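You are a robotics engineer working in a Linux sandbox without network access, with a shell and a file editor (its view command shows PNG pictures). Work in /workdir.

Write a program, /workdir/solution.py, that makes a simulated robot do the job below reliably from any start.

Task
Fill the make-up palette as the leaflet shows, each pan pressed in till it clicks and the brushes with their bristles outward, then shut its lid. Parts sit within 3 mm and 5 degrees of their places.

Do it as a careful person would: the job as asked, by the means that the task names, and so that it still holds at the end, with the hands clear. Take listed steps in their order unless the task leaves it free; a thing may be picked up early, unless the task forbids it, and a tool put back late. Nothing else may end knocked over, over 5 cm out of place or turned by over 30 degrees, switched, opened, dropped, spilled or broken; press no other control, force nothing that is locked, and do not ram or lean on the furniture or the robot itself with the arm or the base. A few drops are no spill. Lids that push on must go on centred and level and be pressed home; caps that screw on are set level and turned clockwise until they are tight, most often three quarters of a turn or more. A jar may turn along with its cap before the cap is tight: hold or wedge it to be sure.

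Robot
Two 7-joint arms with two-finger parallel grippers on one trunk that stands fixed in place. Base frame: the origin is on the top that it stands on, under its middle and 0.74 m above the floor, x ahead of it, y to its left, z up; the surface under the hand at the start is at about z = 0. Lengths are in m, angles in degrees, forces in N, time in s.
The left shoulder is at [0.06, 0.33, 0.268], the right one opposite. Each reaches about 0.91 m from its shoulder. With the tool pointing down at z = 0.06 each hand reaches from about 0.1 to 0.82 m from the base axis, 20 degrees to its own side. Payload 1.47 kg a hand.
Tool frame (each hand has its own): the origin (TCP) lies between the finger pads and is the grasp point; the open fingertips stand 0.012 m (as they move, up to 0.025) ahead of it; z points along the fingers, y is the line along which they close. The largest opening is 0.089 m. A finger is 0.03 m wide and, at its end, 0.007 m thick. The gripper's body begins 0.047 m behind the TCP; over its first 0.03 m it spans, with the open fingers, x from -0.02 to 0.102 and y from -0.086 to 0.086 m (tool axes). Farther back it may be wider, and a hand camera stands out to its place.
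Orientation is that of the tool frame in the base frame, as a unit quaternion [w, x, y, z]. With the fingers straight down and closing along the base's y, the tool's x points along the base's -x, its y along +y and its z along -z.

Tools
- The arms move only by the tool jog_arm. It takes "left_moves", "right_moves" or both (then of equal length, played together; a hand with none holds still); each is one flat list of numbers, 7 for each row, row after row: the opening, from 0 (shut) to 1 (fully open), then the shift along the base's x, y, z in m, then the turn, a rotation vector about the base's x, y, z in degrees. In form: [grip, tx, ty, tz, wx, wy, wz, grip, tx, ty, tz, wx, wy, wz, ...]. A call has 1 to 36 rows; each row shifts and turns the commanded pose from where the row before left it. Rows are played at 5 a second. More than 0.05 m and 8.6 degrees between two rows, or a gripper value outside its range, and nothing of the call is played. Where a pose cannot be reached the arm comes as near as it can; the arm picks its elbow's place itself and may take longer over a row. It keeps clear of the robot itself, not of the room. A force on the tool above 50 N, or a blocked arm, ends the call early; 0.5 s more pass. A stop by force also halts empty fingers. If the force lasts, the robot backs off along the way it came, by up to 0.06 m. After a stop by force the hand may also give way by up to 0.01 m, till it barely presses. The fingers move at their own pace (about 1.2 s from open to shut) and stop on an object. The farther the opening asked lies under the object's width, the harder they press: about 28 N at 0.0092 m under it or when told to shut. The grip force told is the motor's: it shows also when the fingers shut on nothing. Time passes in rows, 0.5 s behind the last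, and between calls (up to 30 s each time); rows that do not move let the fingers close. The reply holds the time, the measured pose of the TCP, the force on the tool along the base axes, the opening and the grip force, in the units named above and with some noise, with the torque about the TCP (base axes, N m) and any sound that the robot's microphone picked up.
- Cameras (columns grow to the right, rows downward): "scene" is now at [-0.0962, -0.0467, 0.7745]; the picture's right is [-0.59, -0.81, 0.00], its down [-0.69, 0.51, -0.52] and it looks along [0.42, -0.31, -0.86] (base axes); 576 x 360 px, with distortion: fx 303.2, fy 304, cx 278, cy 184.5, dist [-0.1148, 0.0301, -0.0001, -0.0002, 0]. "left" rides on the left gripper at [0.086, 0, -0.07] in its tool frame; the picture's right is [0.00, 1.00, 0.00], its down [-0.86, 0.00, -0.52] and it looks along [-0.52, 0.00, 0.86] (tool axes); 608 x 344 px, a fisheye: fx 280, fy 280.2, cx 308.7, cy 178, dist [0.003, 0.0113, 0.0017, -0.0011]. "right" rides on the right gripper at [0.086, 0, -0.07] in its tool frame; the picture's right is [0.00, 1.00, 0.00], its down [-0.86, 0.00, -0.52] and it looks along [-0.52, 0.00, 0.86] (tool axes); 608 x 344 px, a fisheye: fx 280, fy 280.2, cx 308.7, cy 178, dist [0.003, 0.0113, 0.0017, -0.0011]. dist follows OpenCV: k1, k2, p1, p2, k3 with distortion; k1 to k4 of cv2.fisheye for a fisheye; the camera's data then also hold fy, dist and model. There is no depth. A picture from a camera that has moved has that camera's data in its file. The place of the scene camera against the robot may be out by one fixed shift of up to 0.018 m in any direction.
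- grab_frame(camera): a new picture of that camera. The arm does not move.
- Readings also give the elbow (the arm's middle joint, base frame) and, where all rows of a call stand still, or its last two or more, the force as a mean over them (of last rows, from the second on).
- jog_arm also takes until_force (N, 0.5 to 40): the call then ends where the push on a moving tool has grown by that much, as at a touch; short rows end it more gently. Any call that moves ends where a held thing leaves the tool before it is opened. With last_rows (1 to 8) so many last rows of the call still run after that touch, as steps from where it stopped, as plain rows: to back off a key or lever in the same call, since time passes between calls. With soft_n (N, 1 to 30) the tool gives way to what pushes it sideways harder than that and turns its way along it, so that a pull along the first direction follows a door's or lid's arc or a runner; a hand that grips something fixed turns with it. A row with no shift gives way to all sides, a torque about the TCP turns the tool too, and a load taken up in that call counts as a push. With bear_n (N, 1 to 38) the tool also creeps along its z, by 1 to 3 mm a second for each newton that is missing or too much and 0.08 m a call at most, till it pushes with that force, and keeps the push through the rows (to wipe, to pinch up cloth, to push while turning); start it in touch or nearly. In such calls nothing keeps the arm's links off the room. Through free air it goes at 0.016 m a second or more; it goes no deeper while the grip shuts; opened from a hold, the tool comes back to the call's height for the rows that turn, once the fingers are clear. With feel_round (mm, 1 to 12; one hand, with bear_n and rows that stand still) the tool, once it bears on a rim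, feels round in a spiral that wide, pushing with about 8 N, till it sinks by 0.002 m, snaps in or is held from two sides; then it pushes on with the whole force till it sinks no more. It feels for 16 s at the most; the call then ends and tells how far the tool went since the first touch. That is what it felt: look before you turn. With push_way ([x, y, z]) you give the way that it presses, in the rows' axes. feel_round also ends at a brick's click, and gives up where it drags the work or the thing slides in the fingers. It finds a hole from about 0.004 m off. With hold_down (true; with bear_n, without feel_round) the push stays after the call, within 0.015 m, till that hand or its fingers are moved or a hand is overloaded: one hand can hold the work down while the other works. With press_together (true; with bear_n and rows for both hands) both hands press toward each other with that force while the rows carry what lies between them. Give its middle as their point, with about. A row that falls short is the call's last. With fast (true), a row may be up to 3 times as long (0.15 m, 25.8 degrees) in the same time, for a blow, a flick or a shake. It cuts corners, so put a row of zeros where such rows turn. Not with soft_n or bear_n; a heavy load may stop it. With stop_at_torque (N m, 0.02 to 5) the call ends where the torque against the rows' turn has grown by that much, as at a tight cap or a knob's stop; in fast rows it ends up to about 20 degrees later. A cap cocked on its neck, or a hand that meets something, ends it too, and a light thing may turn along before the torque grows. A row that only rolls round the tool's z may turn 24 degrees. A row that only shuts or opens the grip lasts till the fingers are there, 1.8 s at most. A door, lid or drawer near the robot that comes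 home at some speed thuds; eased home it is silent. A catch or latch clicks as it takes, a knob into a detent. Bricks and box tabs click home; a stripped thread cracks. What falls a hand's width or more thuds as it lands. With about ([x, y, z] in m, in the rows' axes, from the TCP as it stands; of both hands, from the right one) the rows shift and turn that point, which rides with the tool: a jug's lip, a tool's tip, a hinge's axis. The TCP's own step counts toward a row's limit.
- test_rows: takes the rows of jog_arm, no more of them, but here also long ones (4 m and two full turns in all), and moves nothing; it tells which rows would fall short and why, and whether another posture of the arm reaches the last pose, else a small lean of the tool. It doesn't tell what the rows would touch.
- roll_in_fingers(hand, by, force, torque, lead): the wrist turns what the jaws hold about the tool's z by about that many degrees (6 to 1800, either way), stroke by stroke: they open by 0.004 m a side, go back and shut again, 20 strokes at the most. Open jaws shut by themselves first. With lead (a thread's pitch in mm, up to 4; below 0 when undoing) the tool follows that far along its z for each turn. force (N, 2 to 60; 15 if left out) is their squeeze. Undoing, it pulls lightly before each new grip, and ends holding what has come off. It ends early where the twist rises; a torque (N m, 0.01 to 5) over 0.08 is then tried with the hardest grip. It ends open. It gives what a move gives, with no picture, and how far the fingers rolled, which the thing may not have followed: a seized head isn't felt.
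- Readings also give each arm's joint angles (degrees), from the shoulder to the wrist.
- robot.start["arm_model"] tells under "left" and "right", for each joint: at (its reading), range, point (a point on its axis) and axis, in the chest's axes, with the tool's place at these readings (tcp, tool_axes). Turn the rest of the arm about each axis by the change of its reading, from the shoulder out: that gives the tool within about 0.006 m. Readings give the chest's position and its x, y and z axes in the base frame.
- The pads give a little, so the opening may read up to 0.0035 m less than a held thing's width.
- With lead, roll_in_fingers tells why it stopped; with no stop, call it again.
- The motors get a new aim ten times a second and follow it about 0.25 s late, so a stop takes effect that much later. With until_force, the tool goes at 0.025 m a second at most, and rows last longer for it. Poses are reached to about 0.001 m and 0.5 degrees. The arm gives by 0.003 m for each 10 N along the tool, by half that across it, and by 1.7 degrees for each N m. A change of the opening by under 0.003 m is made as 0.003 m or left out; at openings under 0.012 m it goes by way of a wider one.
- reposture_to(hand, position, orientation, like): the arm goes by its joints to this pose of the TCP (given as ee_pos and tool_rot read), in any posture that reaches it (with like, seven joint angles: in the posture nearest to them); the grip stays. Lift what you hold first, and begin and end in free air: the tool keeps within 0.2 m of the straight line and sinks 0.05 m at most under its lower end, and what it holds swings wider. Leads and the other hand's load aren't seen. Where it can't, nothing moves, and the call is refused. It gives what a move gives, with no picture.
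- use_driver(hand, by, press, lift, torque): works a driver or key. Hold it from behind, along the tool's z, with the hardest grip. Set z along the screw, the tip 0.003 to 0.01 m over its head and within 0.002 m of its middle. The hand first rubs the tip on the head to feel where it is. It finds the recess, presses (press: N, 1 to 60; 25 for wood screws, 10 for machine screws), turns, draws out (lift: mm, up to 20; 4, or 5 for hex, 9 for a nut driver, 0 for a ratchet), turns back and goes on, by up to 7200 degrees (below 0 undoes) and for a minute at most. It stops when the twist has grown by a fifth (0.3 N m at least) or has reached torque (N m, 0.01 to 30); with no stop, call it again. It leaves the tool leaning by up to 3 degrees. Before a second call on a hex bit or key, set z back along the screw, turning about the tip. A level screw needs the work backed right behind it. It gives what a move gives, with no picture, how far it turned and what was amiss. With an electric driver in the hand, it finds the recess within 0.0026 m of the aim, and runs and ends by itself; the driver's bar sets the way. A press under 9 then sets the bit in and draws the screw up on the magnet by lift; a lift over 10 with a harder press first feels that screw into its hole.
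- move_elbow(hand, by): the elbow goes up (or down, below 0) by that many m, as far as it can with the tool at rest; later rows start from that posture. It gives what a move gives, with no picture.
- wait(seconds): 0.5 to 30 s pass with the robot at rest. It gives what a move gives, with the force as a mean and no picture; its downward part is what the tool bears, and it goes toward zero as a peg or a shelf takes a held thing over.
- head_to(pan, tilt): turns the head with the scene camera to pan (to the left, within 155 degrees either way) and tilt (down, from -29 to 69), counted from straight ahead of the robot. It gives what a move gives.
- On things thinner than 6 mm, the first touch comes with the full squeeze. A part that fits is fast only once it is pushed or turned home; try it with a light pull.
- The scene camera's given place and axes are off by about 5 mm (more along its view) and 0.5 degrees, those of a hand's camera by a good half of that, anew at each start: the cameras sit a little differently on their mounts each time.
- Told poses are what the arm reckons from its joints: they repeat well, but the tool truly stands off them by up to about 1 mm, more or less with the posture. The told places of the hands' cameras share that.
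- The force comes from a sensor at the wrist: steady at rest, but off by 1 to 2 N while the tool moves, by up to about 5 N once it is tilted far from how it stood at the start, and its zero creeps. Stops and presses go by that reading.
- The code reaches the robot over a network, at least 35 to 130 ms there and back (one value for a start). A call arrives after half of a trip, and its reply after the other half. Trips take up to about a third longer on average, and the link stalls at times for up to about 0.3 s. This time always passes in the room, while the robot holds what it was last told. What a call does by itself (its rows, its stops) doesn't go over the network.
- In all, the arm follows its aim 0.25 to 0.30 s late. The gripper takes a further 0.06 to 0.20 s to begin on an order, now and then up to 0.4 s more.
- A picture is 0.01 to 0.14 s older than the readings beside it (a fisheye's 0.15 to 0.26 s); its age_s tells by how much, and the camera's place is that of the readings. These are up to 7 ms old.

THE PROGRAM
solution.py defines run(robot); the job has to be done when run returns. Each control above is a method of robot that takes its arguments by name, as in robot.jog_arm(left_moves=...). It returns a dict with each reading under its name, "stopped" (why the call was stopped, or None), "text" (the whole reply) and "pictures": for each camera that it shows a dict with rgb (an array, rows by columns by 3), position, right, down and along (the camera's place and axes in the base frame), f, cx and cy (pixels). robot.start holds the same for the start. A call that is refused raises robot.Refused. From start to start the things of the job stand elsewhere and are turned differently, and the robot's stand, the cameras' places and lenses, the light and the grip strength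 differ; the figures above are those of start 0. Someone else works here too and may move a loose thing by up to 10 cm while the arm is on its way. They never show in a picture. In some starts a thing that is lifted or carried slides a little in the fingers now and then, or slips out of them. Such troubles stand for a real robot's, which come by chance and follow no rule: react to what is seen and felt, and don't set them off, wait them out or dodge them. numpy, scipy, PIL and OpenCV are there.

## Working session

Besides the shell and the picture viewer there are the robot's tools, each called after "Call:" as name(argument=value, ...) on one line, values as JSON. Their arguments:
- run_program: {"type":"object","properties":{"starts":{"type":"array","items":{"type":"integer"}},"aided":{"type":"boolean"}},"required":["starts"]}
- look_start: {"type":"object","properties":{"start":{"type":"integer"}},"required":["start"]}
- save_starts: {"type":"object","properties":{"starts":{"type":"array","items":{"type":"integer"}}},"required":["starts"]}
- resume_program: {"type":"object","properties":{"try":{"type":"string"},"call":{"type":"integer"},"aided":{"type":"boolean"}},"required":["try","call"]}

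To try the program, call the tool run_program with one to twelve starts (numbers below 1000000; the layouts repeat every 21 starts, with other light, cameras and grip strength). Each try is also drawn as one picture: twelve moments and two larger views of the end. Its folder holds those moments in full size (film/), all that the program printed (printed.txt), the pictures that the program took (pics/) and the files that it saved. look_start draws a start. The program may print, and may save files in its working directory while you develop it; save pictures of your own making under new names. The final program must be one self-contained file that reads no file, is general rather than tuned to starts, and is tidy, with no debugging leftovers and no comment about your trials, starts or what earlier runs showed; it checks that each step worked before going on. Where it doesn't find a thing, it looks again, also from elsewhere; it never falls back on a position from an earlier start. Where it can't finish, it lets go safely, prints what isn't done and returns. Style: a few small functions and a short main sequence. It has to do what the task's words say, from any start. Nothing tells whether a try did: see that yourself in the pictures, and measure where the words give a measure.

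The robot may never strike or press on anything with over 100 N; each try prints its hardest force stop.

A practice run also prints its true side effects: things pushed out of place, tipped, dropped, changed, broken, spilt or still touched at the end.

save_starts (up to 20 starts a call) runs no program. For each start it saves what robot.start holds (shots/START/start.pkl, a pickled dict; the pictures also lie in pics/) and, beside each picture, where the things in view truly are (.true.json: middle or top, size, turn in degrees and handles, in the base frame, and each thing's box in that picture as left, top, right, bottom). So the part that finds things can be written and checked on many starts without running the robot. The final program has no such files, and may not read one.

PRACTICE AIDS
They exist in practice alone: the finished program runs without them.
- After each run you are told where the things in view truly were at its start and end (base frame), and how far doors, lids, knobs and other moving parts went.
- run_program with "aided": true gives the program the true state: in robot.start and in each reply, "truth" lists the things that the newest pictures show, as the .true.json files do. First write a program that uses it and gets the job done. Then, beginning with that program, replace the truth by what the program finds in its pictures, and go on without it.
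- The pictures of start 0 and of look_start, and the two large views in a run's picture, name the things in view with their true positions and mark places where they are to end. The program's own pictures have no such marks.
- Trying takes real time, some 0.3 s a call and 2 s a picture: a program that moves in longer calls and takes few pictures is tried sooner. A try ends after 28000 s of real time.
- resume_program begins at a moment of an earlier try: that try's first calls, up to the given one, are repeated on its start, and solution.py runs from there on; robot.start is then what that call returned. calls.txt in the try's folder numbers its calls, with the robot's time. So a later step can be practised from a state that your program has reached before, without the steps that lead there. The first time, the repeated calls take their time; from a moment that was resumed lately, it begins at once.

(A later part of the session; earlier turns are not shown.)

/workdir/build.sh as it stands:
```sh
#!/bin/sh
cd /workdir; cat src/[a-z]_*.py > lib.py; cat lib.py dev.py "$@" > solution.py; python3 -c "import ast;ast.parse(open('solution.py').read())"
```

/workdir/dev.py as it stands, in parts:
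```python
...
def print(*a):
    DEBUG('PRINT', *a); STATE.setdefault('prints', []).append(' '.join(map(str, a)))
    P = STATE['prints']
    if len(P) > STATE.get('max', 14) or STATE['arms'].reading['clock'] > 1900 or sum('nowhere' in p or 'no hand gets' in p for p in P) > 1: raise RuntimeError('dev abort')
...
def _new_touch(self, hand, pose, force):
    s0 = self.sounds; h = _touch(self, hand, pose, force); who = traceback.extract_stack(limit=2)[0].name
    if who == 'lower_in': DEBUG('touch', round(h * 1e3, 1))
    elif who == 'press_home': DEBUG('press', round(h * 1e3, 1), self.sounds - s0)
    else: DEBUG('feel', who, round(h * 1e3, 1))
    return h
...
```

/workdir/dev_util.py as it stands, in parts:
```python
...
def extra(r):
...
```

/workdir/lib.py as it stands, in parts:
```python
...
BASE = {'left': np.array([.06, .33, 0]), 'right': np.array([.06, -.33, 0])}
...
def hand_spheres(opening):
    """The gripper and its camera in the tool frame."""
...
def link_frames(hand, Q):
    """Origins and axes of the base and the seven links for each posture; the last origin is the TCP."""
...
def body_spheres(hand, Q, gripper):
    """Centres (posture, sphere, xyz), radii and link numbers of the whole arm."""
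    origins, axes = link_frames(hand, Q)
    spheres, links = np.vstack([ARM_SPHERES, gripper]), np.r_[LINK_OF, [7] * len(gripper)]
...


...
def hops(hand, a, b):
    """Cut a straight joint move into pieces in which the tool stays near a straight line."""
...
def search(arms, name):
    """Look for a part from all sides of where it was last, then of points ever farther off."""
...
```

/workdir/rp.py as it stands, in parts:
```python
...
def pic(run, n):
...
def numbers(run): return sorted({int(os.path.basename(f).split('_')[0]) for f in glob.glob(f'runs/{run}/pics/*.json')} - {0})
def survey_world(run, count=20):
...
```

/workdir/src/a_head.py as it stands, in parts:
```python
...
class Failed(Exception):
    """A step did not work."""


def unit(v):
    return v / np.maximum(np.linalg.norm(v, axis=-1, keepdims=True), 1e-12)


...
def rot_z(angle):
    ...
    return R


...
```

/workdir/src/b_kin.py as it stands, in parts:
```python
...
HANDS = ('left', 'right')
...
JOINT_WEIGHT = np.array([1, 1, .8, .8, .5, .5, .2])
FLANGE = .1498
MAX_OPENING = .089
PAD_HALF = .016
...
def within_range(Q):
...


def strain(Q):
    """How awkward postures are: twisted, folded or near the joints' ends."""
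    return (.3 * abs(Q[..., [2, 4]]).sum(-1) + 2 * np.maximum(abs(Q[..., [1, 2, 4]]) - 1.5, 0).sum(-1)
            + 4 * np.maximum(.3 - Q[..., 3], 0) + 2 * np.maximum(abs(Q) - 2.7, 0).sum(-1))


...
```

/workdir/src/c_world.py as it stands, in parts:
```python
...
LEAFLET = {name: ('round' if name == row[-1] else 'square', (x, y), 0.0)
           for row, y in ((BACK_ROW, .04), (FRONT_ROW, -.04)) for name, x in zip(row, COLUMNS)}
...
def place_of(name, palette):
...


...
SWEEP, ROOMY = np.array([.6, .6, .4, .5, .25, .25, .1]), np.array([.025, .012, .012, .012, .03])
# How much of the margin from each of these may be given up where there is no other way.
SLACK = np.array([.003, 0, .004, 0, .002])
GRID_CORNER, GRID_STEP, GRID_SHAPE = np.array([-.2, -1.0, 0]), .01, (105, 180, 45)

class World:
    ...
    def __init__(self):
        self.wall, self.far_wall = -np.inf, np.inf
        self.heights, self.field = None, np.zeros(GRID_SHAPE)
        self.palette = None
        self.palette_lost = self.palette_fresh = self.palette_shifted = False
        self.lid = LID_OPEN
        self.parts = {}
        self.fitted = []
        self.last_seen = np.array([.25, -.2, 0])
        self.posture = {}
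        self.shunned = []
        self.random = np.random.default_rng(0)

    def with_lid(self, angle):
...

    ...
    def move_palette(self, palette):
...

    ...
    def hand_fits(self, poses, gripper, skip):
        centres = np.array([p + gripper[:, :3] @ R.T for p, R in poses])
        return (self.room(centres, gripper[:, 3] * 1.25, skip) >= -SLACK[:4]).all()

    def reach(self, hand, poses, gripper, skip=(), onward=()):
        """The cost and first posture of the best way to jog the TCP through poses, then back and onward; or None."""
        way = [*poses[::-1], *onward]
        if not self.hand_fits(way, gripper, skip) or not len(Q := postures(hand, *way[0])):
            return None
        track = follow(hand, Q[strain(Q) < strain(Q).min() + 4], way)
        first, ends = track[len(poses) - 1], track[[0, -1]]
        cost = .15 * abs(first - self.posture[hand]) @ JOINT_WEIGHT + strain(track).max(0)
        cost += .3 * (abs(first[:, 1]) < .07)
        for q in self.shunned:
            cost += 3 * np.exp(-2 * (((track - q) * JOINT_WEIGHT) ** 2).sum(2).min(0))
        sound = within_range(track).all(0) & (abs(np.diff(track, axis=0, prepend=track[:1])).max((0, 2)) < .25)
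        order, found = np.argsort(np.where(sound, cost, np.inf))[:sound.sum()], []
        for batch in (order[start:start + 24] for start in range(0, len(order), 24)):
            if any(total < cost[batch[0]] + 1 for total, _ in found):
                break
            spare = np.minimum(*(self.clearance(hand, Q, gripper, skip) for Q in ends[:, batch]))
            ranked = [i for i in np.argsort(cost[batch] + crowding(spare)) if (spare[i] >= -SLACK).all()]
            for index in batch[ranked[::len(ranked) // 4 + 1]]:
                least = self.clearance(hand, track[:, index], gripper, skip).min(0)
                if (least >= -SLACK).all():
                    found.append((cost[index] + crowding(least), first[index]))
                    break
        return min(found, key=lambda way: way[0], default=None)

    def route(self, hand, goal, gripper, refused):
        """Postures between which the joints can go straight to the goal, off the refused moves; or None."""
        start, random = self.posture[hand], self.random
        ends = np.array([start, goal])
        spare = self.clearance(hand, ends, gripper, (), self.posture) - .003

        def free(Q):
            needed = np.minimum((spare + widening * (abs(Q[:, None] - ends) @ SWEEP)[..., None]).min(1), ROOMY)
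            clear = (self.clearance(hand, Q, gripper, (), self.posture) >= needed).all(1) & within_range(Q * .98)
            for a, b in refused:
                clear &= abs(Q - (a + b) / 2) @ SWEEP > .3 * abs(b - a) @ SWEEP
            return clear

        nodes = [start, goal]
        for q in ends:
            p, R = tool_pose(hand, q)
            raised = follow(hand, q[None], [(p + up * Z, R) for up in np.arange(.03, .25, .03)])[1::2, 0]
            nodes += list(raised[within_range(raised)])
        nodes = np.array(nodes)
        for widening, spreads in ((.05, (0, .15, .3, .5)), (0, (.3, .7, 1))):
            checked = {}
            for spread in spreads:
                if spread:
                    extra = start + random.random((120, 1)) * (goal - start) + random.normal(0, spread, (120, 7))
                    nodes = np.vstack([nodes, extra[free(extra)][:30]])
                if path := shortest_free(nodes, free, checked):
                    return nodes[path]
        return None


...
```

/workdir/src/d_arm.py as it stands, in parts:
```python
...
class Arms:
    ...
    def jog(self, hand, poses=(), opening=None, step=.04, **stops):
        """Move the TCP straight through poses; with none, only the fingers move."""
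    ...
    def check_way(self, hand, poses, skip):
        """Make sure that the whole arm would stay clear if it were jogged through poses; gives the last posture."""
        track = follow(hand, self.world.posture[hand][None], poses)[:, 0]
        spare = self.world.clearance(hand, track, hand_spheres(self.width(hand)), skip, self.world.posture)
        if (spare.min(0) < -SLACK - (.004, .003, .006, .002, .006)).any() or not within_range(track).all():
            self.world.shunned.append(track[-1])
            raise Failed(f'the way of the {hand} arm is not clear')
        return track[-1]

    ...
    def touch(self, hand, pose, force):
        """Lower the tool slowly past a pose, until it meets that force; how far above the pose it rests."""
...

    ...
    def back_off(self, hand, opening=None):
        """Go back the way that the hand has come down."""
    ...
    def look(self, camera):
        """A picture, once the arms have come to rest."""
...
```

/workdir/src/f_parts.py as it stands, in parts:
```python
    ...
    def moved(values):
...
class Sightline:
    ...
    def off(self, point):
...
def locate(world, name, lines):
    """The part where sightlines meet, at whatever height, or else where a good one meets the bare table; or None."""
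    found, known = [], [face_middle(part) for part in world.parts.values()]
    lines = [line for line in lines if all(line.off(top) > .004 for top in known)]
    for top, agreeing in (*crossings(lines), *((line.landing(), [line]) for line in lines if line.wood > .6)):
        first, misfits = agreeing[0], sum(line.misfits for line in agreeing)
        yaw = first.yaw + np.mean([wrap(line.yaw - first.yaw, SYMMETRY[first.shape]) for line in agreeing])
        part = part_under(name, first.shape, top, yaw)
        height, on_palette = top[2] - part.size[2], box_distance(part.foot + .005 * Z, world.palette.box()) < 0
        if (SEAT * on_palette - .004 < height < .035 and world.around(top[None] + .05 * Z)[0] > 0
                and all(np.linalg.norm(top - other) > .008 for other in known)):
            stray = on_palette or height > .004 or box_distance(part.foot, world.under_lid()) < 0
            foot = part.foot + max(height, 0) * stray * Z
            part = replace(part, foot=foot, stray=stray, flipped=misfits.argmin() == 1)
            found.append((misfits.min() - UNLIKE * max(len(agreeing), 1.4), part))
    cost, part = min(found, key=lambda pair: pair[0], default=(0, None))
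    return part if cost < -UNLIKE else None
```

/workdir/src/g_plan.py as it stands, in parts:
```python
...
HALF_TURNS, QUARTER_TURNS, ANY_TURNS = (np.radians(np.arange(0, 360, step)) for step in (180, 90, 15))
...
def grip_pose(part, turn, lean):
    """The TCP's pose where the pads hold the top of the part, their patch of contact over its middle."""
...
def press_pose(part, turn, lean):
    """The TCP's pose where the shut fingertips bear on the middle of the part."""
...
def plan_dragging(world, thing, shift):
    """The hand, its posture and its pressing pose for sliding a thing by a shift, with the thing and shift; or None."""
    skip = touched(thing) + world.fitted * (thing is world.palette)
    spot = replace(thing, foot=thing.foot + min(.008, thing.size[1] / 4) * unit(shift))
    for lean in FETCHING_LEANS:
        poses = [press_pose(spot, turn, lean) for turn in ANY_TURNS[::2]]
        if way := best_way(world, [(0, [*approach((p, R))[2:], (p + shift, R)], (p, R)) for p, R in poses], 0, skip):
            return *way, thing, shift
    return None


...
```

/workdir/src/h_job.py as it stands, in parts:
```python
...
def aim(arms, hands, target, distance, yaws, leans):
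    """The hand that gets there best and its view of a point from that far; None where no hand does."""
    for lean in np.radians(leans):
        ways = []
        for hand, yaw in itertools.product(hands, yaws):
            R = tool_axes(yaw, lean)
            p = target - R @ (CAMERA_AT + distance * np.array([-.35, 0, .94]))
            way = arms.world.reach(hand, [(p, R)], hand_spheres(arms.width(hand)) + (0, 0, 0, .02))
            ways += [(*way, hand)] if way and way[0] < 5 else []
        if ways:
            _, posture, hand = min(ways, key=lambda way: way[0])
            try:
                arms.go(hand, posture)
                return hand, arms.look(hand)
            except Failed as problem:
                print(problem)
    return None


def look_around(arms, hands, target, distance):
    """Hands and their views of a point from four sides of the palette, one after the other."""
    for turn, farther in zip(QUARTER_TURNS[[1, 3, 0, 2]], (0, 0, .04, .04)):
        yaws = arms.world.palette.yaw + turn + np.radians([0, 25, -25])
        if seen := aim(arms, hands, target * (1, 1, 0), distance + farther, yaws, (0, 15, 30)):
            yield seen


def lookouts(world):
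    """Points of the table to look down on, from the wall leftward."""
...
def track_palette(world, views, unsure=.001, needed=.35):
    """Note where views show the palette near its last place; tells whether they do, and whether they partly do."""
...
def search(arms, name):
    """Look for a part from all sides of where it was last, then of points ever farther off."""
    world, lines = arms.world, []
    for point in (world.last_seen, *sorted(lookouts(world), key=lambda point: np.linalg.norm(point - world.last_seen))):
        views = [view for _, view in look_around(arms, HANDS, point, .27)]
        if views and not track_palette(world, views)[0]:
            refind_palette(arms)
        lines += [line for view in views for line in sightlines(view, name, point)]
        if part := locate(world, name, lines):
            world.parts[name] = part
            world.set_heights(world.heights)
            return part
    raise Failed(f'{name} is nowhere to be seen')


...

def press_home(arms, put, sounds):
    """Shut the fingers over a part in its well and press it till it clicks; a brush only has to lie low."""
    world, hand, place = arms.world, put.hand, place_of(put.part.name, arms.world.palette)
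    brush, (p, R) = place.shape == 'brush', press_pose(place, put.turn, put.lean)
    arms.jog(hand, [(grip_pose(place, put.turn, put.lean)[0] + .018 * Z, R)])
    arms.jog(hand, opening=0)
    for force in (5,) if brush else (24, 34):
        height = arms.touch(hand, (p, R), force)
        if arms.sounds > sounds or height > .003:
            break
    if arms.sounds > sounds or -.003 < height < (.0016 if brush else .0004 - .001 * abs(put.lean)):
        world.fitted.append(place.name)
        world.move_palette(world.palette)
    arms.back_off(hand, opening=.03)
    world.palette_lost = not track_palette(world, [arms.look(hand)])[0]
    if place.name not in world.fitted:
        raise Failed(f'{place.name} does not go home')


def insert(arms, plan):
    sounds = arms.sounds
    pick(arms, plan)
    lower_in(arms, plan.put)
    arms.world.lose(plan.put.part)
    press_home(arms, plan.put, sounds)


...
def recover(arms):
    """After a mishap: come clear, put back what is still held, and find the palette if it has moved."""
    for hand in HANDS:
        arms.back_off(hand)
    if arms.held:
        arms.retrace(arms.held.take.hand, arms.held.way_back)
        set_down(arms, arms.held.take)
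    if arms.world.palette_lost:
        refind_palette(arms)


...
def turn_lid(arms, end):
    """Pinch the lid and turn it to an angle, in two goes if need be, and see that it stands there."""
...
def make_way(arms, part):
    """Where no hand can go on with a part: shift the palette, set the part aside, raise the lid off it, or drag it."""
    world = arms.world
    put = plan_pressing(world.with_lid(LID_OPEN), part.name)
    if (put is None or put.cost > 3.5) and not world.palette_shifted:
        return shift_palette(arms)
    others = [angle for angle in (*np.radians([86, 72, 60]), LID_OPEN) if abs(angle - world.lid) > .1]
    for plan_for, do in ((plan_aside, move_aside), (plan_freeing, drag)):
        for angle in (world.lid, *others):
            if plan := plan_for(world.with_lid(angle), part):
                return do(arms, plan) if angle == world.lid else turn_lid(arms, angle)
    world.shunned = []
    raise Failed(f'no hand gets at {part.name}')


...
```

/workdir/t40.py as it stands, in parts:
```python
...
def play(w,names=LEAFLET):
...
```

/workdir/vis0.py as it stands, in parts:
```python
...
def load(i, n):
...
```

Call:
run_program(starts=[30], aided=true)

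```text
start 30: the program ran to its end; ended at 39 s after 29 calls; force stops 0; side effects: none; picture: runs/038_start30/film.png
truly, at the start (base frame, m): make-up palette middle [0.325, -0.204, 0.007], turned 175.0 degrees; pink eye brush middle [0.32, 0.014, 0.005], turned -83.0 degrees; white eye brush middle [0.137, -0.4, 0.005], turned 2.0 degrees; champagne eye shadow pan middle [0.258, -0.549, 0.006], turned 59.0 degrees; gilt eye shadow pan middle [0.246, 0.132, 0.006], turned -34.0 degrees; copper eye shadow pan middle [0.148, -0.246, 0.006], turned -134.0 degrees; cocoa eye shadow pan middle [0.493, 0.077, 0.006], turned 68.0 degrees; plum eye shadow pan middle [0.165, 0.002, 0.006], turned -146.0 degrees; frost eye shadow pan middle [0.349, -0.394, 0.006], turned -70.0 degrees; slate eye shadow pan middle [0.265, -0.019, 0.006], turned 123.0 degrees; moss eye shadow pan middle [0.392, -0.449, 0.006], turned -74.0 degrees; lagoon eye shadow pan middle [0.182, -0.318, 0.006], turned 160.0 degrees; navy eye shadow pan middle [0.421, -0.078, 0.006], turned 26.0 degrees; petal blush pan middle [0.427, -0.323, 0.006], turned 175.0 degrees; poppy blush pan middle [0.187, -0.077, 0.006], turned 151.0 degrees; make-up palette lid middle [0.314, -0.334, 0.052], turned to 140.0 degrees (shut 0.0, open 140.0)
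truly, at the end (base frame, m): make-up palette middle [0.325, -0.204, 0.007], turned 175.0 degrees; pink eye brush middle [0.32, 0.014, 0.005], turned -83.0 degrees; white eye brush middle [0.137, -0.4, 0.005], turned 2.0 degrees; champagne eye shadow pan middle [0.258, -0.549, 0.006], turned 59.0 degrees; gilt eye shadow pan middle [0.246, 0.132, 0.006], turned -34.0 degrees; copper eye shadow pan middle [0.148, -0.246, 0.006], turned -134.0 degrees; cocoa eye shadow pan middle [0.493, 0.077, 0.006], turned 68.0 degrees; plum eye shadow pan middle [0.165, 0.002, 0.006], turned -146.0 degrees; frost eye shadow pan middle [0.349, -0.394, 0.006], turned -70.0 degrees; slate eye shadow pan middle [0.265, -0.019, 0.006], turned 123.0 degrees; moss eye shadow pan middle [0.392, -0.449, 0.006], turned -74.0 degrees; lagoon eye shadow pan middle [0.182, -0.318, 0.006], turned 160.0 degrees; navy eye shadow pan middle [0.421, -0.078, 0.006], turned 26.0 degrees; petal blush pan middle [0.427, -0.323, 0.006], turned 175.0 degrees; poppy blush pan middle [0.187, -0.077, 0.006], turned 151.0 degrees; make-up palette lid middle [0.314, -0.334, 0.052], turned to 140.0 degrees (shut 0.0, open 140.0)
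truly, parts that move: make-up palette lid turns from 0 (shut) to 140 (open) degrees: 140 at the start, 140 to 140 on the way, 140 at the end
'] > 1900 or sum('nowhere' in p or 'no hand gets' in p for p in P) > 1: raise RuntimeError('dev abort')
                                                                                                                                            ^^^^^^^^^^^^^^^^^^^^^^^^^^^^^^^
RuntimeError: dev abort

0 mishaps; stopped (right hand): the arm was blocked (forearm on something outside); the commanded pose is now the measured one
real 42 cpu 3 MB 207 clock 39.2 pics 7
```

```bash
cd /workdir && cp final_v1.py solution.py; grep -A14 "look 7" runs/038_start30/log.txt | cut -c1-420 | grep -v "^ *File\|Traceback\|\^\^"; ls runs/038_start30/film
```

```text
  35.6 look 7 aim right
  35.6 from [-2, -40, -5, 41, -1, 66, -6] wall -0.543 0.725
  39.2   strayed to [26, -88, 4, 23, 9, 82, -12] 
  39.2   hop right [8, -93, 6, 23, 23, 90, -30] [ 0.189 -0.204  0.341] dev 18 T 3.6 stopped (right hand): the arm was blocked (forearm on something outside); the commanded pose is now the measured one w 0.0887 {'stopped': 'stopped (right hand): the arm was blocked (forearm on something outside); the commanded pose is now the measured one', 'the right forearm leant on something, up to 58 N': '', 'stopped (right hand)'
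  39.2 clock: 39.2
left_ee_pos: [0.2405, 0.6413, 0.4218]
left_tool_rot: [0.001, 0.756, -0.654, 0.0]
left_force: [0.0, 0.2, 0.0]
left_moment: [-0.02, -0.01, 0.0]
left_width: 0.0887
left_gripper_force: 0.1
left_joint angles: [-56.2, -19.8, -2.8, 104.7, -1.0, 95.2, -140.6]
left_elbow: [0.0299, 0.2903, 0.561]
right_ee_pos: [0.2076, -0.2098, 0.345]
right_tool_rot: [-0.079, 0.909, 0.334, 0.236]
00_0s.png
01_3s.png
02_6s.png
03_11s.png
04_18s.png
05_19s.png
06_19s.png
07_22s.png
08_25s.png
09_31s.png
10_39s.png
11_39s.png
```

```bash
cd /workdir && grep -A24 "look 7" runs/038_start30/log.txt | tail -10 | cut -c1-200; python3 - <<'EOF'
from rp import *
np.set_printoptions(precision=3, suppress=True, linewidth=170)
q=np.radians([26,-88,4,23,9,82,-12]); c,r,l=body_spheres('right',q[None],hand_spheres(.089))
for k in (2,3,4): 
    s=c[0][l==k]; print(k,'min x',(s[:,0]-r[l==k]).min().round(3),'min y',(s[:,1]-r[l==k]).min().round(3), s[0], s[-1])
EOF
cd runs/038_start30/film && python3 -c "
import cv2,numpy as np
a=[cv2.imread(f) for f in ('11_39s.png','../pics/003_scene.png')]; h=360
cv2.imwrite('/tmp/d.png',np.hstack([cv2.resize(i,(int(i.shape[1]*h/i.shape[0]),h)) for i in a]))"
```

```text
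right_force: [-0.4, 0.2, -0.4]
right_moment: [-0.02, -0.03, -0.02]
right_width: 0.0887
right_gripper_force: 0.0
right_joint angles: [26.4, -87.7, 3.5, 157.0, 9.0, 82.3, -11.9]
right_elbow: [-0.202, -0.456, 0.3321]
the right forearm leant on something, up to 58 N
chest position: [0.0001, -0.0001, 0.2681]
chest axes: [[1.0, 0.0, 0.0], [0.0, 1.0, 0.0], [0.0, 0.0, 1.0]]
head pan, tilt: [0.0, 68.7]
2 min x -0.145 min y -0.456 [ 0.042 -0.294  0.268] [-0.093 -0.404  0.274]
3 min x -0.257 min y -0.535 [-0.104 -0.41   0.274] [-0.19  -0.481  0.333]
4 min x -0.244 min y -0.566 [-0.19  -0.481  0.333] [-0.106 -0.397  0.456]
```

View /tmp/d.png

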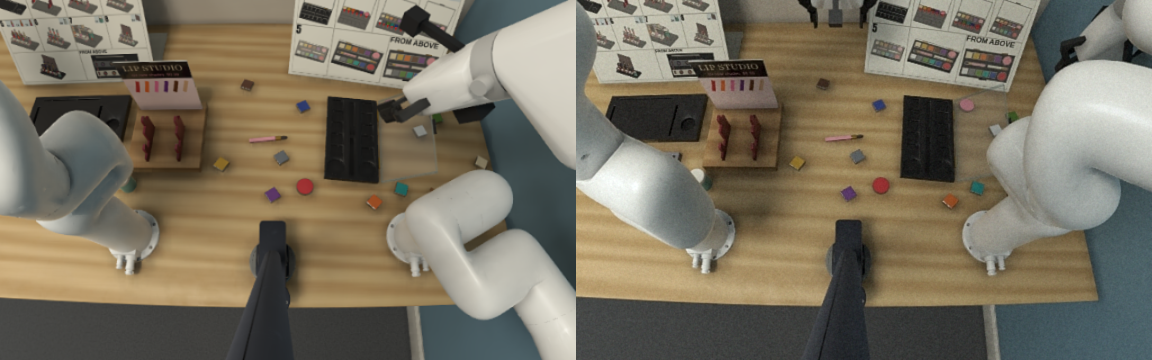

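```bash
cd /workdir && cat > t87.py <<'EOF'
from rp import *
import re
np.set_printoptions(precision=0, suppress=True, linewidth=170)
rows=[]
for f in sorted(glob.glob('runs/0[23]*/log.txt')):
    if int(f[5:8])<26: continue
    got=None; last={}
    for l in open(f):
        m=re.search(r'strayed to (\[.*?\]) ?(.*)',l)
        if m: got=np.array(eval(m[1])); continue
        m=re.search(r' hop (\w+) (\[.*?\]) .*? dev (\d+) T \S+ (\w+)',l)
        if m:
            q=np.array(eval(m[2])); rows.append((f[5:-8],m[1],q,int(m[3]),m[4],got,last.get(m[1]),'REF' if False else '')); last[m[1]]=q if got is None else got; got=None
pickle.dump(rows,open('/tmp/hops.pkl','wb'))
print(len(rows), np.histogram([r[3] for r in rows],[0,2,4,6,9,12,16,25,50,400])[0])
out=[]
for run,hand,q,dev,res,got,prev,_ in rows:
    if got is None or (prev is not None and abs(got-prev).max()<12): continue
    o=link_frames(hand,np.radians([q,got]))[0]; d=np.linalg.norm(o[0]-o[1],axis=1)
    if d[7]<.03: out.append((d.max()*1e3,run,hand,q,got-q))
print(len(out), np.histogram([o[0] for o in out],[0,10,20,30,40,60,100,1000])[0])
for o in sorted(out,key=lambda o:-o[0])[:26]: print('%3.0f'%o[0],*o[1:])
EOF
python3 t87.py
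```

```text
7944 [5263 1553  431  222  103   47   56   69  200]
89 [66  8  0  0  1  3 11]
542 027_start3 left [  19  -78  -19   54   -1  113 -153] [  23  141 -146   10   19   36  228]
510 027_start2 left [145 -74  20  78  55 137 127] [-176   27  -45   -5  -88  -30 -259]
474 035_start21 left [ -31 -105   -4   18   11   96  -27] [-105    8    2    9   20   46  -87]
460 034_start6 left [ -37 -103   -6   18   12   96  -33] [-100    8    6    9   20   45  -82]
298 031_start0 left [ -36 -102   -7   18   10   95  -33] [-59   6   5   4  22  22 -47]
298 032_start0 left [ -36 -102   -7   18   10   95  -33] [-59   6   5   4  22  22 -47]
207 027_start3 left [-75 -61  -8  41 -58  31 -79] [ -49   15   19   29 -100  -66  119]
176 035_start21 left [ -94 -102  -14   24   36  121  -82] [-33  10   0   4  -1  20 -29]
149 027_start3 left [-59 -59  -7  37  55  33  37] [   9   21  -21   24 -183  -77 -189]
120 030_start2 left [ 23 -66 -11  61 -21 115 125] [-26   4   3  -1  10  -7 -19]
120 030_start7 left [ 13 -92 -27  40 -52 123  72] [-21  11  -2  -2   7 -16 -13]
 97 038_start30 right [  8 -93   6  23  23  90 -30] [ 18   5  -2   0 -14  -8  18]
 80 030_start0 left [ 18 -88 -37  38 -20  97 -45] [-13   9   1  -1   8  -4 -12]
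 71 033_start17 right [  79  -65  -51   35   32   51 -120] [-10  11   5   2  13   9 -10]
 54 027_start1 left [-54 -14   1  47 -15  54  63] [ -7  -5  -1  -7  14 -10 -60]
 19 035_start26 left [-67   1  -8  79   3  63 -10] [ 13   0 -15   0   0   0   0]
 12 032_start7 left [-68   2   6  54   0  52  90] [ 23  -1 -24   0   0   0  -1]
 12 032_start0 left [-68   2  -1  50   1  49   2] [ 15  -1 -15   0   1  -1   0]
 11 035_start24 left [ -1  -4   0  76   0  79 -87] [-14   0  12   0   1   0   0]
 11 032_start0 right [ 62   3 -21 105 -10  95 145] [-16  -1  16   0  -1   0   0]
 11 027_start2 right [ -4   4  18 146  -5 105 129] [ 14  -2 -17  -3   3  -1  -1]
 10 032_start12 left [  -3   -3   -1   75    0   79 -132] [-14  -1  14   0   1  -1  -1]
 10 033_start8 left [-18   4 -18 114   7  91  19] [ 11   0 -13   0   1   0   0]
 10 034_start8 left [-13   1 -27 106  15  89  15] [ 12   0 -11   0   0   0   0]
  9 032_start7 left [-110    0   33   62    0   62  -15] [ 23   0 -23  -1   0   0   0]
  9 035_start28 left [-68   2   6  54   0  52  90] [ 22   0 -23   0   0   0  -1]
```

```bash
cd /workdir && cat > t88.py <<'EOF'
from rp import *
rows=pickle.load(open('/tmp/hops.pkl','rb')); D=[]
for run,hand,q,dev,res,got,prev,_ in rows:
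    o=link_frames(hand,np.radians([q,q if got is None else got]))[0]; d=np.linalg.norm(o[0]-o[1],axis=1)
    ref=got is not None and d[7]>.03; c,r,l=body_spheres(hand,np.radians([q]),hand_spheres(.04))
    self_=(cdist(c[0][l>=4],c[0][l<=1])-r[l>=4,None]-r[l<=1]).min()
    wr=np.linalg.norm((o[0,5]-BASE[hand])[:2])
    D.append((q[1],q[3],(not ref) and d.max()>.03,ref,dev,wr,self_,o[0,4,2]))
D=np.array(D,float)
for lo,hi in ((-115,-95),(-95,-85),(-85,-75),(-75,-60),(-60,-40),(-40,40),(40,70),(70,115)):
    print(lo,hi,end=': ')
    for a,b in ((0,20),(20,28),(28,45),(45,160)):
        s=(D[:,0]>=lo)&(D[:,0]<hi)&(D[:,1]>=a)&(D[:,1]<b); print('q4 %d-%d n%4d stray%2d ref%3d |'%(a,b,s.sum(),D[s,2].sum(),D[s,3].sum()),end=' ')
    print()
s=D[:,0]<-60
for lo,hi in ((0,.04),(.04,.07),(.07,.1),(.1,.15),(.15,1)):
    t=s&(D[:,5]>=lo)&(D[:,5]<hi); print('wrist from axis',lo,hi,t.sum(),D[t,2].sum(),D[t,3].sum(),np.median(D[t,4]))
t=~s
for lo,hi in ((0,.04),(.04,.07),(.07,.1),(.1,.15),(.15,1)):
    t=~s&(D[:,5]>=lo)&(D[:,5]<hi); print('other: wrist from axis',lo,hi,t.sum(),D[t,2].sum(),D[t,3].sum(),np.median(D[t,4]))
EOF
python3 t88.py 2>/dev/null
```

```text
-115 -95: q4 0-20 n   7 stray 4 ref  0 | q4 20-28 n   5 stray 1 ref  0 | q4 28-45 n   6 stray 1 ref  4 | q4 45-160 n   0 stray 0 ref  0 | 
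-95 -85: q4 0-20 n   5 stray 0 ref  0 | q4 20-28 n  48 stray 1 ref 31 | q4 28-45 n  17 stray 6 ref  3 | q4 45-160 n   6 stray 0 ref  3 | 
-85 -75: q4 0-20 n  24 stray 0 ref  0 | q4 20-28 n  41 stray 0 ref 15 | q4 28-45 n  53 stray 0 ref 11 | q4 45-160 n  15 stray 1 ref  0 | 
-75 -60: q4 0-20 n  69 stray 0 ref  0 | q4 20-28 n 156 stray 0 ref 54 | q4 28-45 n  88 stray 2 ref  3 | q4 45-160 n  53 stray 2 ref  0 | 
-60 -40: q4 0-20 n 187 stray 0 ref  9 | q4 20-28 n 224 stray 0 ref  0 | q4 28-45 n 288 stray 1 ref 30 | q4 45-160 n 213 stray 0 ref  8 | 
-40 40: q4 0-20 n 216 stray 0 ref 10 | q4 20-28 n 287 stray 0 ref 18 | q4 28-45 n 836 stray 0 ref 25 | q4 45-160 n4841 stray 1 ref 44 | 
40 70: q4 0-20 n   0 stray 0 ref  0 | q4 20-28 n   4 stray 0 ref  0 | q4 28-45 n  18 stray 0 ref  0 | q4 45-160 n 209 stray 0 ref 27 | 
70 115: q4 0-20 n   3 stray 0 ref  0 | q4 20-28 n  12 stray 0 ref  8 | q4 28-45 n   9 stray 0 ref  3 | q4 45-160 n   4 stray 0 ref  1 | 
wrist from axis 0 0.04 62 1.0 15.0 0.0
wrist from axis 0.04 0.07 71 4.0 16.0 1.0
wrist from axis 0.07 0.1 202 3.0 72.0 2.0
wrist from axis 0.1 0.15 96 2.0 14.0 1.0
wrist from axis 0.15 1 162 8.0 7.0 2.0
other: wrist from axis 0 0.04 467 0.0 0.0 1.0
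other: wrist from axis 0.04 0.07 44 0.0 0.0 1.0
other: wrist from axis 0.07 0.1 76 0.0 8.0 1.0
other: wrist from axis 0.1 0.15 285 1.0 8.0 0.0
other: wrist from axis 0.15 1 6479 1.0 167.0 1.0
```

```bash
cd /workdir && cat > t89.py <<'EOF'
import glob,re,collections,numpy as np
C=collections.Counter(); ex=[]
for f in sorted(glob.glob('runs/03[0-6]*/log.txt')):
    L=open(f).read().split('\n')
    for i,l in enumerate(L):
        m=re.search(r' hop (\w+) (\[.*?\]) .*? dev (\d+) T \S+ (\w+)',l)
        if m and abs(eval(m[2])[1])>75:
            nx=L[i+1]; k='aim' if ' aim ' in nx else 'via' if re.search('hop|stray|REFUS',nx) else 'fail' if 'PRINT' in nx else 'work'
            C[k,m[4]]+=1
            if k=='work': ex.append((f[5:-8],m[1],m[2],m[3]))
print(C)
for e in ex[:30]: print(*e)
EOF
python3 t89.py
```

```text
Counter({('aim', 'True'): 69, ('via', 'True'): 17, ('via', 'False'): 14, ('work', 'True'): 11, ('fail', 'False'): 5})
030_start1 right [-8, 79, 94, 28, -43, 106, -119] 0
030_start1 right [-6, 91, 94, 30, -46, 114, -112] 1
030_start17 right [-40, -80, -68, 17, -51, 89, -100] 0
030_start17 right [56, -80, -62, 13, -47, 91, 69] 1
033_start1 right [150, 80, -123, 24, 45, 122, 159] 2
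033_start17 right [-14, -90, -61, 6, -52, 64, -18] 0
033_start9 right [-37, -77, 2, 8, 2, 85, -105] 1
033_start9 right [-44, -76, -1, 14, -1, 90, 108] 0
034_start4 right [-31, 87, 91, 21, -43, 95, -98] 0
034_start4 right [67, -84, -84, 34, -55, 126, -141] 2
034_start4 right [16, -81, -51, 12, 123, -45, 10] 0
```

```bash
cd /workdir
python3 - <<'EOF'
def sub(p,a,b,n=1):
    s=open(p).read(); assert s.count(a)==n,(p,a,s.count(a)); open(p,'w').write(s.replace(a,b))
sub('src/a_head.py','''    """A step did not work."""
''','''    """A step did not work."""


class Hopeless(Failed):
    """A step would not work if it were tried again now."""
''')
sub('src/b_kin.py',"FLANGE = .1498\n","# With its upper arm farther from upright than this, the robot may take another posture than the one asked.\nSTOOP = np.radians(82)\nFLANGE = .1498\n")
sub('src/b_kin.py','''    """How awkward postures are: twisted, folded or near the joints' ends."""
    return (.3 * abs(Q[..., [2, 4]]).sum(-1) + 2 * np.maximum(abs(Q[..., [1, 2, 4]]) - 1.5, 0).sum(-1)
            + 4 * np.maximum(.3 - Q[..., 3], 0) + 2 * np.maximum(abs(Q) - 2.7, 0).sum(-1))
''','''    """How awkward postures are: twisted, stooping, folded or near the joints' ends."""
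    twist, stoop, fold = abs(Q[..., [2, 4]]), abs(Q[..., 1]) - .9 * STOOP, .3 - Q[..., 3]
    return ((.3 * twist + 2 * np.maximum(twist - 1.5, 0)).sum(-1) + 3 * np.maximum(stoop, 0)
            + 4 * np.maximum(fold, 0) + 2 * np.maximum(abs(Q) - 2.7, 0).sum(-1))
''')
sub('src/c_world.py',"""# How much of the margin from each of these may be given up where there is no other way.
SLACK = np.array([.003, 0, .004, 0, .002])
""","""# How much of the margin from each of these may be given up: at need, and where there is no other way at all.
SLACK, LAST_SLACK = np.array([.003, 0, .004, 0, .002]), np.array([.007, .002, .008, .001, .009])
""")
sub('src/c_world.py',"        self.shunned = []\n","        self.shunned = []\n        self.slack = SLACK\n")
sub('src/c_world.py',">= -SLACK[:4]",">= -self.slack[:4]")
sub('src/c_world.py',">= -SLACK)",">= -self.slack)",2)
sub('src/c_world.py',"extra[free(extra)][:30]","extra[free(extra) & (abs(extra[:, 1]) < STOOP)][:30]")
sub('src/d_arm.py',"""        if (spare.min(0) < -SLACK - (.004, .003, .006, .002, .006)).any() or not within_range(track).all():""",
"""        if (spare.min(0) < -self.world.slack - (.004, .003, .006, .002, .006)).any() or not within_range(track).all():""")
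sub('src/f_parts.py',"all(np.linalg.norm(top - other) > .008 for other in known)","all(np.linalg.norm((top - other) * (1, 1, 2)) > .017 for other in known)")
sub('src/g_plan.py',"press_pose(spot, turn, lean) for turn in ANY_TURNS[::2]]","press_pose(spot, yaw - spot.yaw, lean) for yaw in ANY_TURNS[::2]]")
J='src/h_job.py'
sub(J,"if way and way[0] < 5 else []","if way and way[0] < 5 and abs(way[1][1]) < STOOP else []")
sub(J,'''def look_around(arms, hands, target, distance):''','''def look_around(arms, hands, target, distance, skew=0):''')
sub(J,"yaws = arms.world.palette.yaw + turn + np.radians([0, 25, -25])","yaws = arms.world.palette.yaw + turn + skew + np.radians([0, 25, -25])")
sub(J,'''    """Look for a part from all sides of where it was last, then of points ever farther off."""
    world, lines = arms.world, []
    for point in (world.last_seen, *sorted(lookouts(world), key=lambda point: np.linalg.norm(point - world.last_seen))):
        views = [view for _, view in look_around(arms, HANDS, point, .27)]
''','''    """Look for a part from all sides of where it was last, then from closer by, then at points ever farther off."""
    world, lines, last = arms.world, [], arms.world.last_seen
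    farther = [(point, .27, 0) for point in sorted(lookouts(world), key=lambda point: np.linalg.norm(point - last))]
    for point, distance, skew in ((last, .27, 0), (last, .21, np.pi / 4), *farther):
        views = [view for _, view in look_around(arms, HANDS, point, distance, skew)]
''')
sub(J,"raise Failed(f'{name} is nowhere to be seen')","raise Hopeless(f'{name} is nowhere to be seen')")
s=open(J).read()
old=s[s.index("def press_home("):s.index("def insert(")]
new='''def click_in(arms, hand, pose, lean, sounds):
    """Press a pan till it clicks; tells whether it has, or else stands as low as one that has."""
    for force in (24, 34):
        height = arms.touch(hand, pose, force)
        if arms.sounds > sounds or height > .003:
            break
    return arms.sounds > sounds or -.003 < height < .0004 - .001 * abs(lean)


def ease_in(arms, hand, pose, outward):
    """Slide a brush to and fro under the fingertips, so that neither end stays on the rim; tells if it lies low."""
    p, R = pose
    low = p + (arms.touch(hand, pose, 3) - .003) * Z
    arms.jog(hand, [(low + shift * outward, R) for shift in (0, -.003, .002, 0)], step=.002)
    return -.003 < arms.touch(hand, pose, 5) < .0016


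def press_home(arms, put, sounds):
    """Shut the fingers over a part in its well and bring it home."""
    world, hand, place = arms.world, put.hand, place_of(put.part.name, arms.world.palette)
    pose = press_pose(place, put.turn, put.lean)
    arms.jog(hand, [(grip_pose(place, put.turn, put.lean)[0] + .018 * Z, pose[1])])
    arms.jog(hand, opening=0)
    if place.shape == 'brush':
        home = ease_in(arms, hand, pose, rot_z(place.yaw) @ X)
    else:
        home = click_in(arms, hand, pose, put.lean, sounds)
    if home:
        world.fitted.append(place.name)
        world.move_palette(world.palette)
    arms.back_off(hand, opening=.03)
    world.palette_lost = not track_palette(world, [arms.look(hand)])[0]
    if not home:
        raise Failed(f'{place.name} does not go home')


'''
sub(J,old,new)
sub(J,'''    for plan_for, do in ((plan_aside, move_aside), (plan_freeing, drag)):
        for angle in (world.lid, *others):
            if plan := plan_for(world.with_lid(angle), part):
                return do(arms, plan) if angle == world.lid else turn_lid(arms, angle)
    world.shunned = []
    raise Failed(f'no hand gets at {part.name}')
''','''    means = (plan_aside, move_aside), (plan_freeing, drag)
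    for slack, (plan_for, do), angle in itertools.product((SLACK, LAST_SLACK), means, (world.lid, *others)):
        world.slack = slack
        if plan := plan_for(world.with_lid(angle), part):
            return do(arms, plan) if angle == world.lid else turn_lid(arms, angle)
    problem, world.shunned = Failed if world.shunned else Hopeless, []
    raise problem(f'no hand gets at {part.name}')
''')
sub(J,'''    """After a mishap: come clear, put back what is still held, and find the palette if it has moved."""
''','''    """After a mishap: come clear, put back what is still held, and find the palette if it has moved."""
    arms.world.slack = SLACK
''')
sub(J,'''            print(problem)
    return bool(done())''','''            print(problem)
            if isinstance(problem, Hopeless):
                break
    return bool(done())''')
sub('dev.py',"elif who == 'press_home'","elif who in ('click_in', 'ease_in')")
EOF
./build.sh; cp final_v1.py solution.py; python3 unused.py; awk 'length>120{print FILENAME": "FNR}' src/*.py
cat > t90.py <<'EOF'
from rp import *
import t40, types
w,m=survey_world('037_start20')
for dw in (0,.004,.008):
  for dp in ((0,0),(0,.002),(-.002,.002)):
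    W=copy.deepcopy(w); W.wall+=dw; W.parts['moss'].foot+=(*dp,0); W.fitted=list(LEAFLET)[:8]; W.move_palette(W.palette)
    print(dw,dp,t40.play(W,['moss']),flush=True)
EOF
python3 t90.py
```

```text
Traceback (most recent call last):
  File "/workdir/t90.py", line 7, in <module>
    print(dw,dp,t40.play(W,['moss']),flush=True)
                ~~~~~~~~^^^^^^^^^^^^
  File "/workdir/t40.py", line 23, in play
    if name not in w.fitted: lib.fit_step(arms,name)
                             ~~~~~~~~~~~~^^^^^^^^^^^
  File "/workdir/lib.py", line 1774, in fit_step
    plan = None if part.stray else (plan_turning if part.flipped else plan_fitting)(world.with_lid(LID_OPEN), part)
                                   ~~~~~~~~~~~~~~~~~~~~~~~~~~~~~~~~~~~~~~~~~~~~~~~~^^^^^^^^^^^^^^^^^^^^^^^^^^^^^^^^
  File "/workdir/lib.py", line 1197, in plan_fitting
    takes = grips(world, part, hand, lean, turns)
  File "/workdir/lib.py", line 1153, in grips
    way = world.reach(hand, approach(grip_pose(part, turn, lean)), gripper, touched(part))
  File "/workdir/lib.py", line 370, in reach
    if not self.hand_fits(way, gripper, skip) or not len(Q := postures(hand, *way[0])):
           ~~~~~~~~~~~~~~^^^^^^^^^^^^^^^^^^^^
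  File "/workdir/lib.py", line 365, in hand_fits
    return (self.room(centres, gripper[:, 3] * 1.25, skip) >= -self.slack[:4]).all()
                                                               ^^^^^^^^^^
AttributeError: 'World' object has no attribute 'slack'
```

```bash
cd /workdir && rm runs/*/world.pkl; sed -i 's/                if name not in w.fitted: lib.fit_step(arms,name)/                w.slack=SLACK\n                if name not in w.fitted: lib.fit_step(arms,name)/' t40.py && python3 t90.py; nproc; (for g in "0 1 2 3 4" "5 6 7 8 9" "10 11 12 13 14" "15 16 17 18 19"; do python3 t40.py $g > "/tmp/f_${g// /_}.txt" 2>&1 & done; wait); cat /tmp/f_*.txt | sort -n | cut -c1-330
```

```text
0 (0, 0) T57/57 moss[drag mos right 65 [0.05 0.  ]][aside R65/239 n23 c4.7]R0/0 n8 c1.8
0 (0, 0.002) T195/195 moss[drag mos right 55 [0.05 0.  ]][drag mos right 29 [0.05 0.  ]]L45/180 n14 c3.0
0 (-0.002, 0.002) T192/192 moss[drag mos right 55 [0.05 0.  ]][drag mos right 29 [0.05 0.  ]]L45/180 n14 c3.1
0.004 (0, 0) T37/37 moss[drag mos right 65 [0.05 0.  ]][aside R65/239 n23 c4.8]R0/0 n8 c1.8
Still running in the background as job /tmp/bash_jobs.1000/1458b19cfe62 (pid 12174).
```

```bash
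cat /tmp/bash_jobs.1000/1458b19cfe62/stdout | tail -n +5 | cut -c1-250; cat /tmp/f_*.txt | sort -n | cut -c1-300; uptime; nproc
```

```text
0.004 (0, 0.002) T172/172 moss[drag mos right 55 [0.05 0.  ]][drag mos right 29 [0.05 0.  ]]L45/180 n14 c3.0
0.004 (-0.002, 0.002) T167/167 moss[drag mos right 55 [0.05 0.  ]][drag mos right 29 [0.05 0.  ]]L45/180 n14 c3.1
0.008 (0, 0) T39/39 moss[drag mos right 65 [0.05 0.  ]][aside R65/239 n23 c4.9]L0/180 n8 c0.7
0.008 (0, 0.002) T144/144 moss[drag mos right 55 [0.05 0.  ]][drag mos right 29 [0.04 0.02]]L45/180 n13 c3.2
0.008 (-0.002, 0.002) T150/150 moss[drag mos right 55 [0.05 0.  ]][drag mos right 29 [0.05 0.  ]]L45/180 n14 c3.1
2
 23:19:41 up 14:47,  0 users,  load average: 1.90, 1.21, 0.87
2
```

```bash
cat /tmp/f_*.txt | sort -n | cut -c1-260
```

```text
0 T87/37 copp[aside R-29/315 n10 c2.9]R0/180 n12 c0.6; plum[aside L-29/300 n8 c1.8]R0/180 n13 c0.8; frosR45/180 n17 c4.3
1 T269/191 plumR45/180 n22 c4.1; fros[drag fro left 55 [0.   0.05]]L45/90 n15 c3.7; moss[aside R45/330 n32 c3.3]R0/0 n7 c0.4; lago[aside L55/270 n8 c3.7]L0/180 n12 c0.5; popp[aside L-29/150 n17 c1.8]L0/180 n17 c0.4; whit[aside R14/0 n46 c2.0]R0/180 n13 c1.0
2 T69/32 chamR-14/180 n28 c3.9; coppR45/180 n12 c4.4; coco[aside R55/330 n8 c3.1]R0/180 n13 c1.0
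3 T21/7 peta[aside R55/285 n40 c3.6]R0/180 n19 c1.2; mossR45/180 n15 c4.0
4 T44/15 plumR45/0 n19 c3.8; peta[lid 86][aside R0/180 n22 c0.7][lid 140]R0/0 n7 c0.5; lagoR29/0 n22 c4.9; pink[lid 86][aside R0/0 n17 c1.0][lid 140]L0/0 n16 c0.8
5 T77/47 cham[aside R55/225 n8 c4.4]R0/0 n15 c1.0; plum[aside R-29/135 n27 c2.6]R0/0 n9 c0.6; pinkR-14/0 n43 c4.1
6 T57/11 whit[lid 86][aside L45/180 n28 c2.8][lid 140]L14/180 n13 c1.4
7 T43/14 whit[aside R0/180 n22 c6.2]R0/0 n10 c1.6
8 T217/80 cham[lid 86][aside L0/270 n14 c0.9][lid 140]R0/0 n9 c0.5; giltR45/0 n12 c4.8; copp[aside R65/195 n7 c4.9]L0/180 n19 c1.6; plum[aside R-29/300 n46 c4.1]L0/180 n13 c0.3; fros[lid 86][aside R-29/0 n26 c2.1][lid 140]R0/270 n13 c0.7; moss[aside R65/45 n33
9 T74/28 cham[lid 86][aside R55/14 n39 c4.7][lid 140]R0/90 n14 c0.5; copp[aside R-29/0 n20 c2.2]R0/180 n14 c0.5; peta[lid 86][aside R-29/270 n30 c2.3][lid 140]L0/0 n15 c0.8; fros[lid 86][aside R0/270 n34 c0.4][lid 140]R0/180 n10 c0.4; lago[lid 86][aside R65/16
10 T171/84 peta[lid 86][aside R29/29 n31 c2.4][lid 140]R0/180 n16 c1.7; moss[drag mos right 55 [0.05 0.  ]]R45/180 n16 c4.4; whit[aside R0/0 n31 c3.5]L0/180 n19 c1.6
11 T66/28 gilt[lid 86][aside R-14/90 n28 c1.1][lid 140]R0/0 n11 c1.3; coco[lid 86][aside R0/90 n29 c1.1][lid 140]R0/0 n12 c1.0; lago[aside R-14/29 n14 c1.7]R0/180 n7 c1.1; navy[aside R45/239 n38 c4.0]R0/180 n14 c0.3
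12 T50/30 coppR45/180 n11 c3.8; peta[aside R65/90 n15 c3.9]R0/180 n9 c0.9
13 T57/32 lago[aside R55/300 n20 c3.5]R14/180 n12 c1.6
14 T41/23 lago[lid 86][aside R-14/270 n22 c1.4][lid 140]R0/0 n11 c1.3; pink[lid 72][aside R29/180 n8 c1.9][lid 140]R0/180 n17 c0.3; whit[drag whi left 45 [0.04 0.02]]L0/180 n8 c1.7
15 T73/40 gilt[lid 86][aside L45/270 n9 c2.6][lid 140]R0/0 n11 c0.5; plum[aside R45/45 n14 c3.1]R0/0 n18 c0.9
16 T92/62 petaR45/210 n46 c4.0; moss[aside R65/300 n31 c3.6]R0/0 n11 c1.3; navy[aside L-29/150 n14 c3.2]L0/180 n7 c1.2
17 T110/39 fros[lid 86][aside R29/270 n27 c1.5][lid 140]L-14/270 n9 c1.5; slat[drag pal right 0 [ 0.03 -0.01]]L45/180 n13 c4.0; lagoR45/0 n53 c3.5; pink[aside L-14/0 n8 c1.4]L0/0 n8 c1.1
18 T93/27 lago[aside R55/14 n11 c3.9]R14/180 n12 c1.5
19 T63/34 copp[aside R55/150 n28 c3.5]R0/0 n9 c0.4; lago[aside L55/195 n9 c3.3]R14/180 n13 c1.8
```

```bash
cd /workdir && grep -c "FAIL\|!" /tmp/f_*.txt; ./build.sh
```

```text
/tmp/f_0_1_2_3_4.txt:0
/tmp/f_10_11_12_13_14.txt:0
/tmp/f_15_16_17_18_19.txt:0
/tmp/f_5_6_7_8_9.txt:0
```

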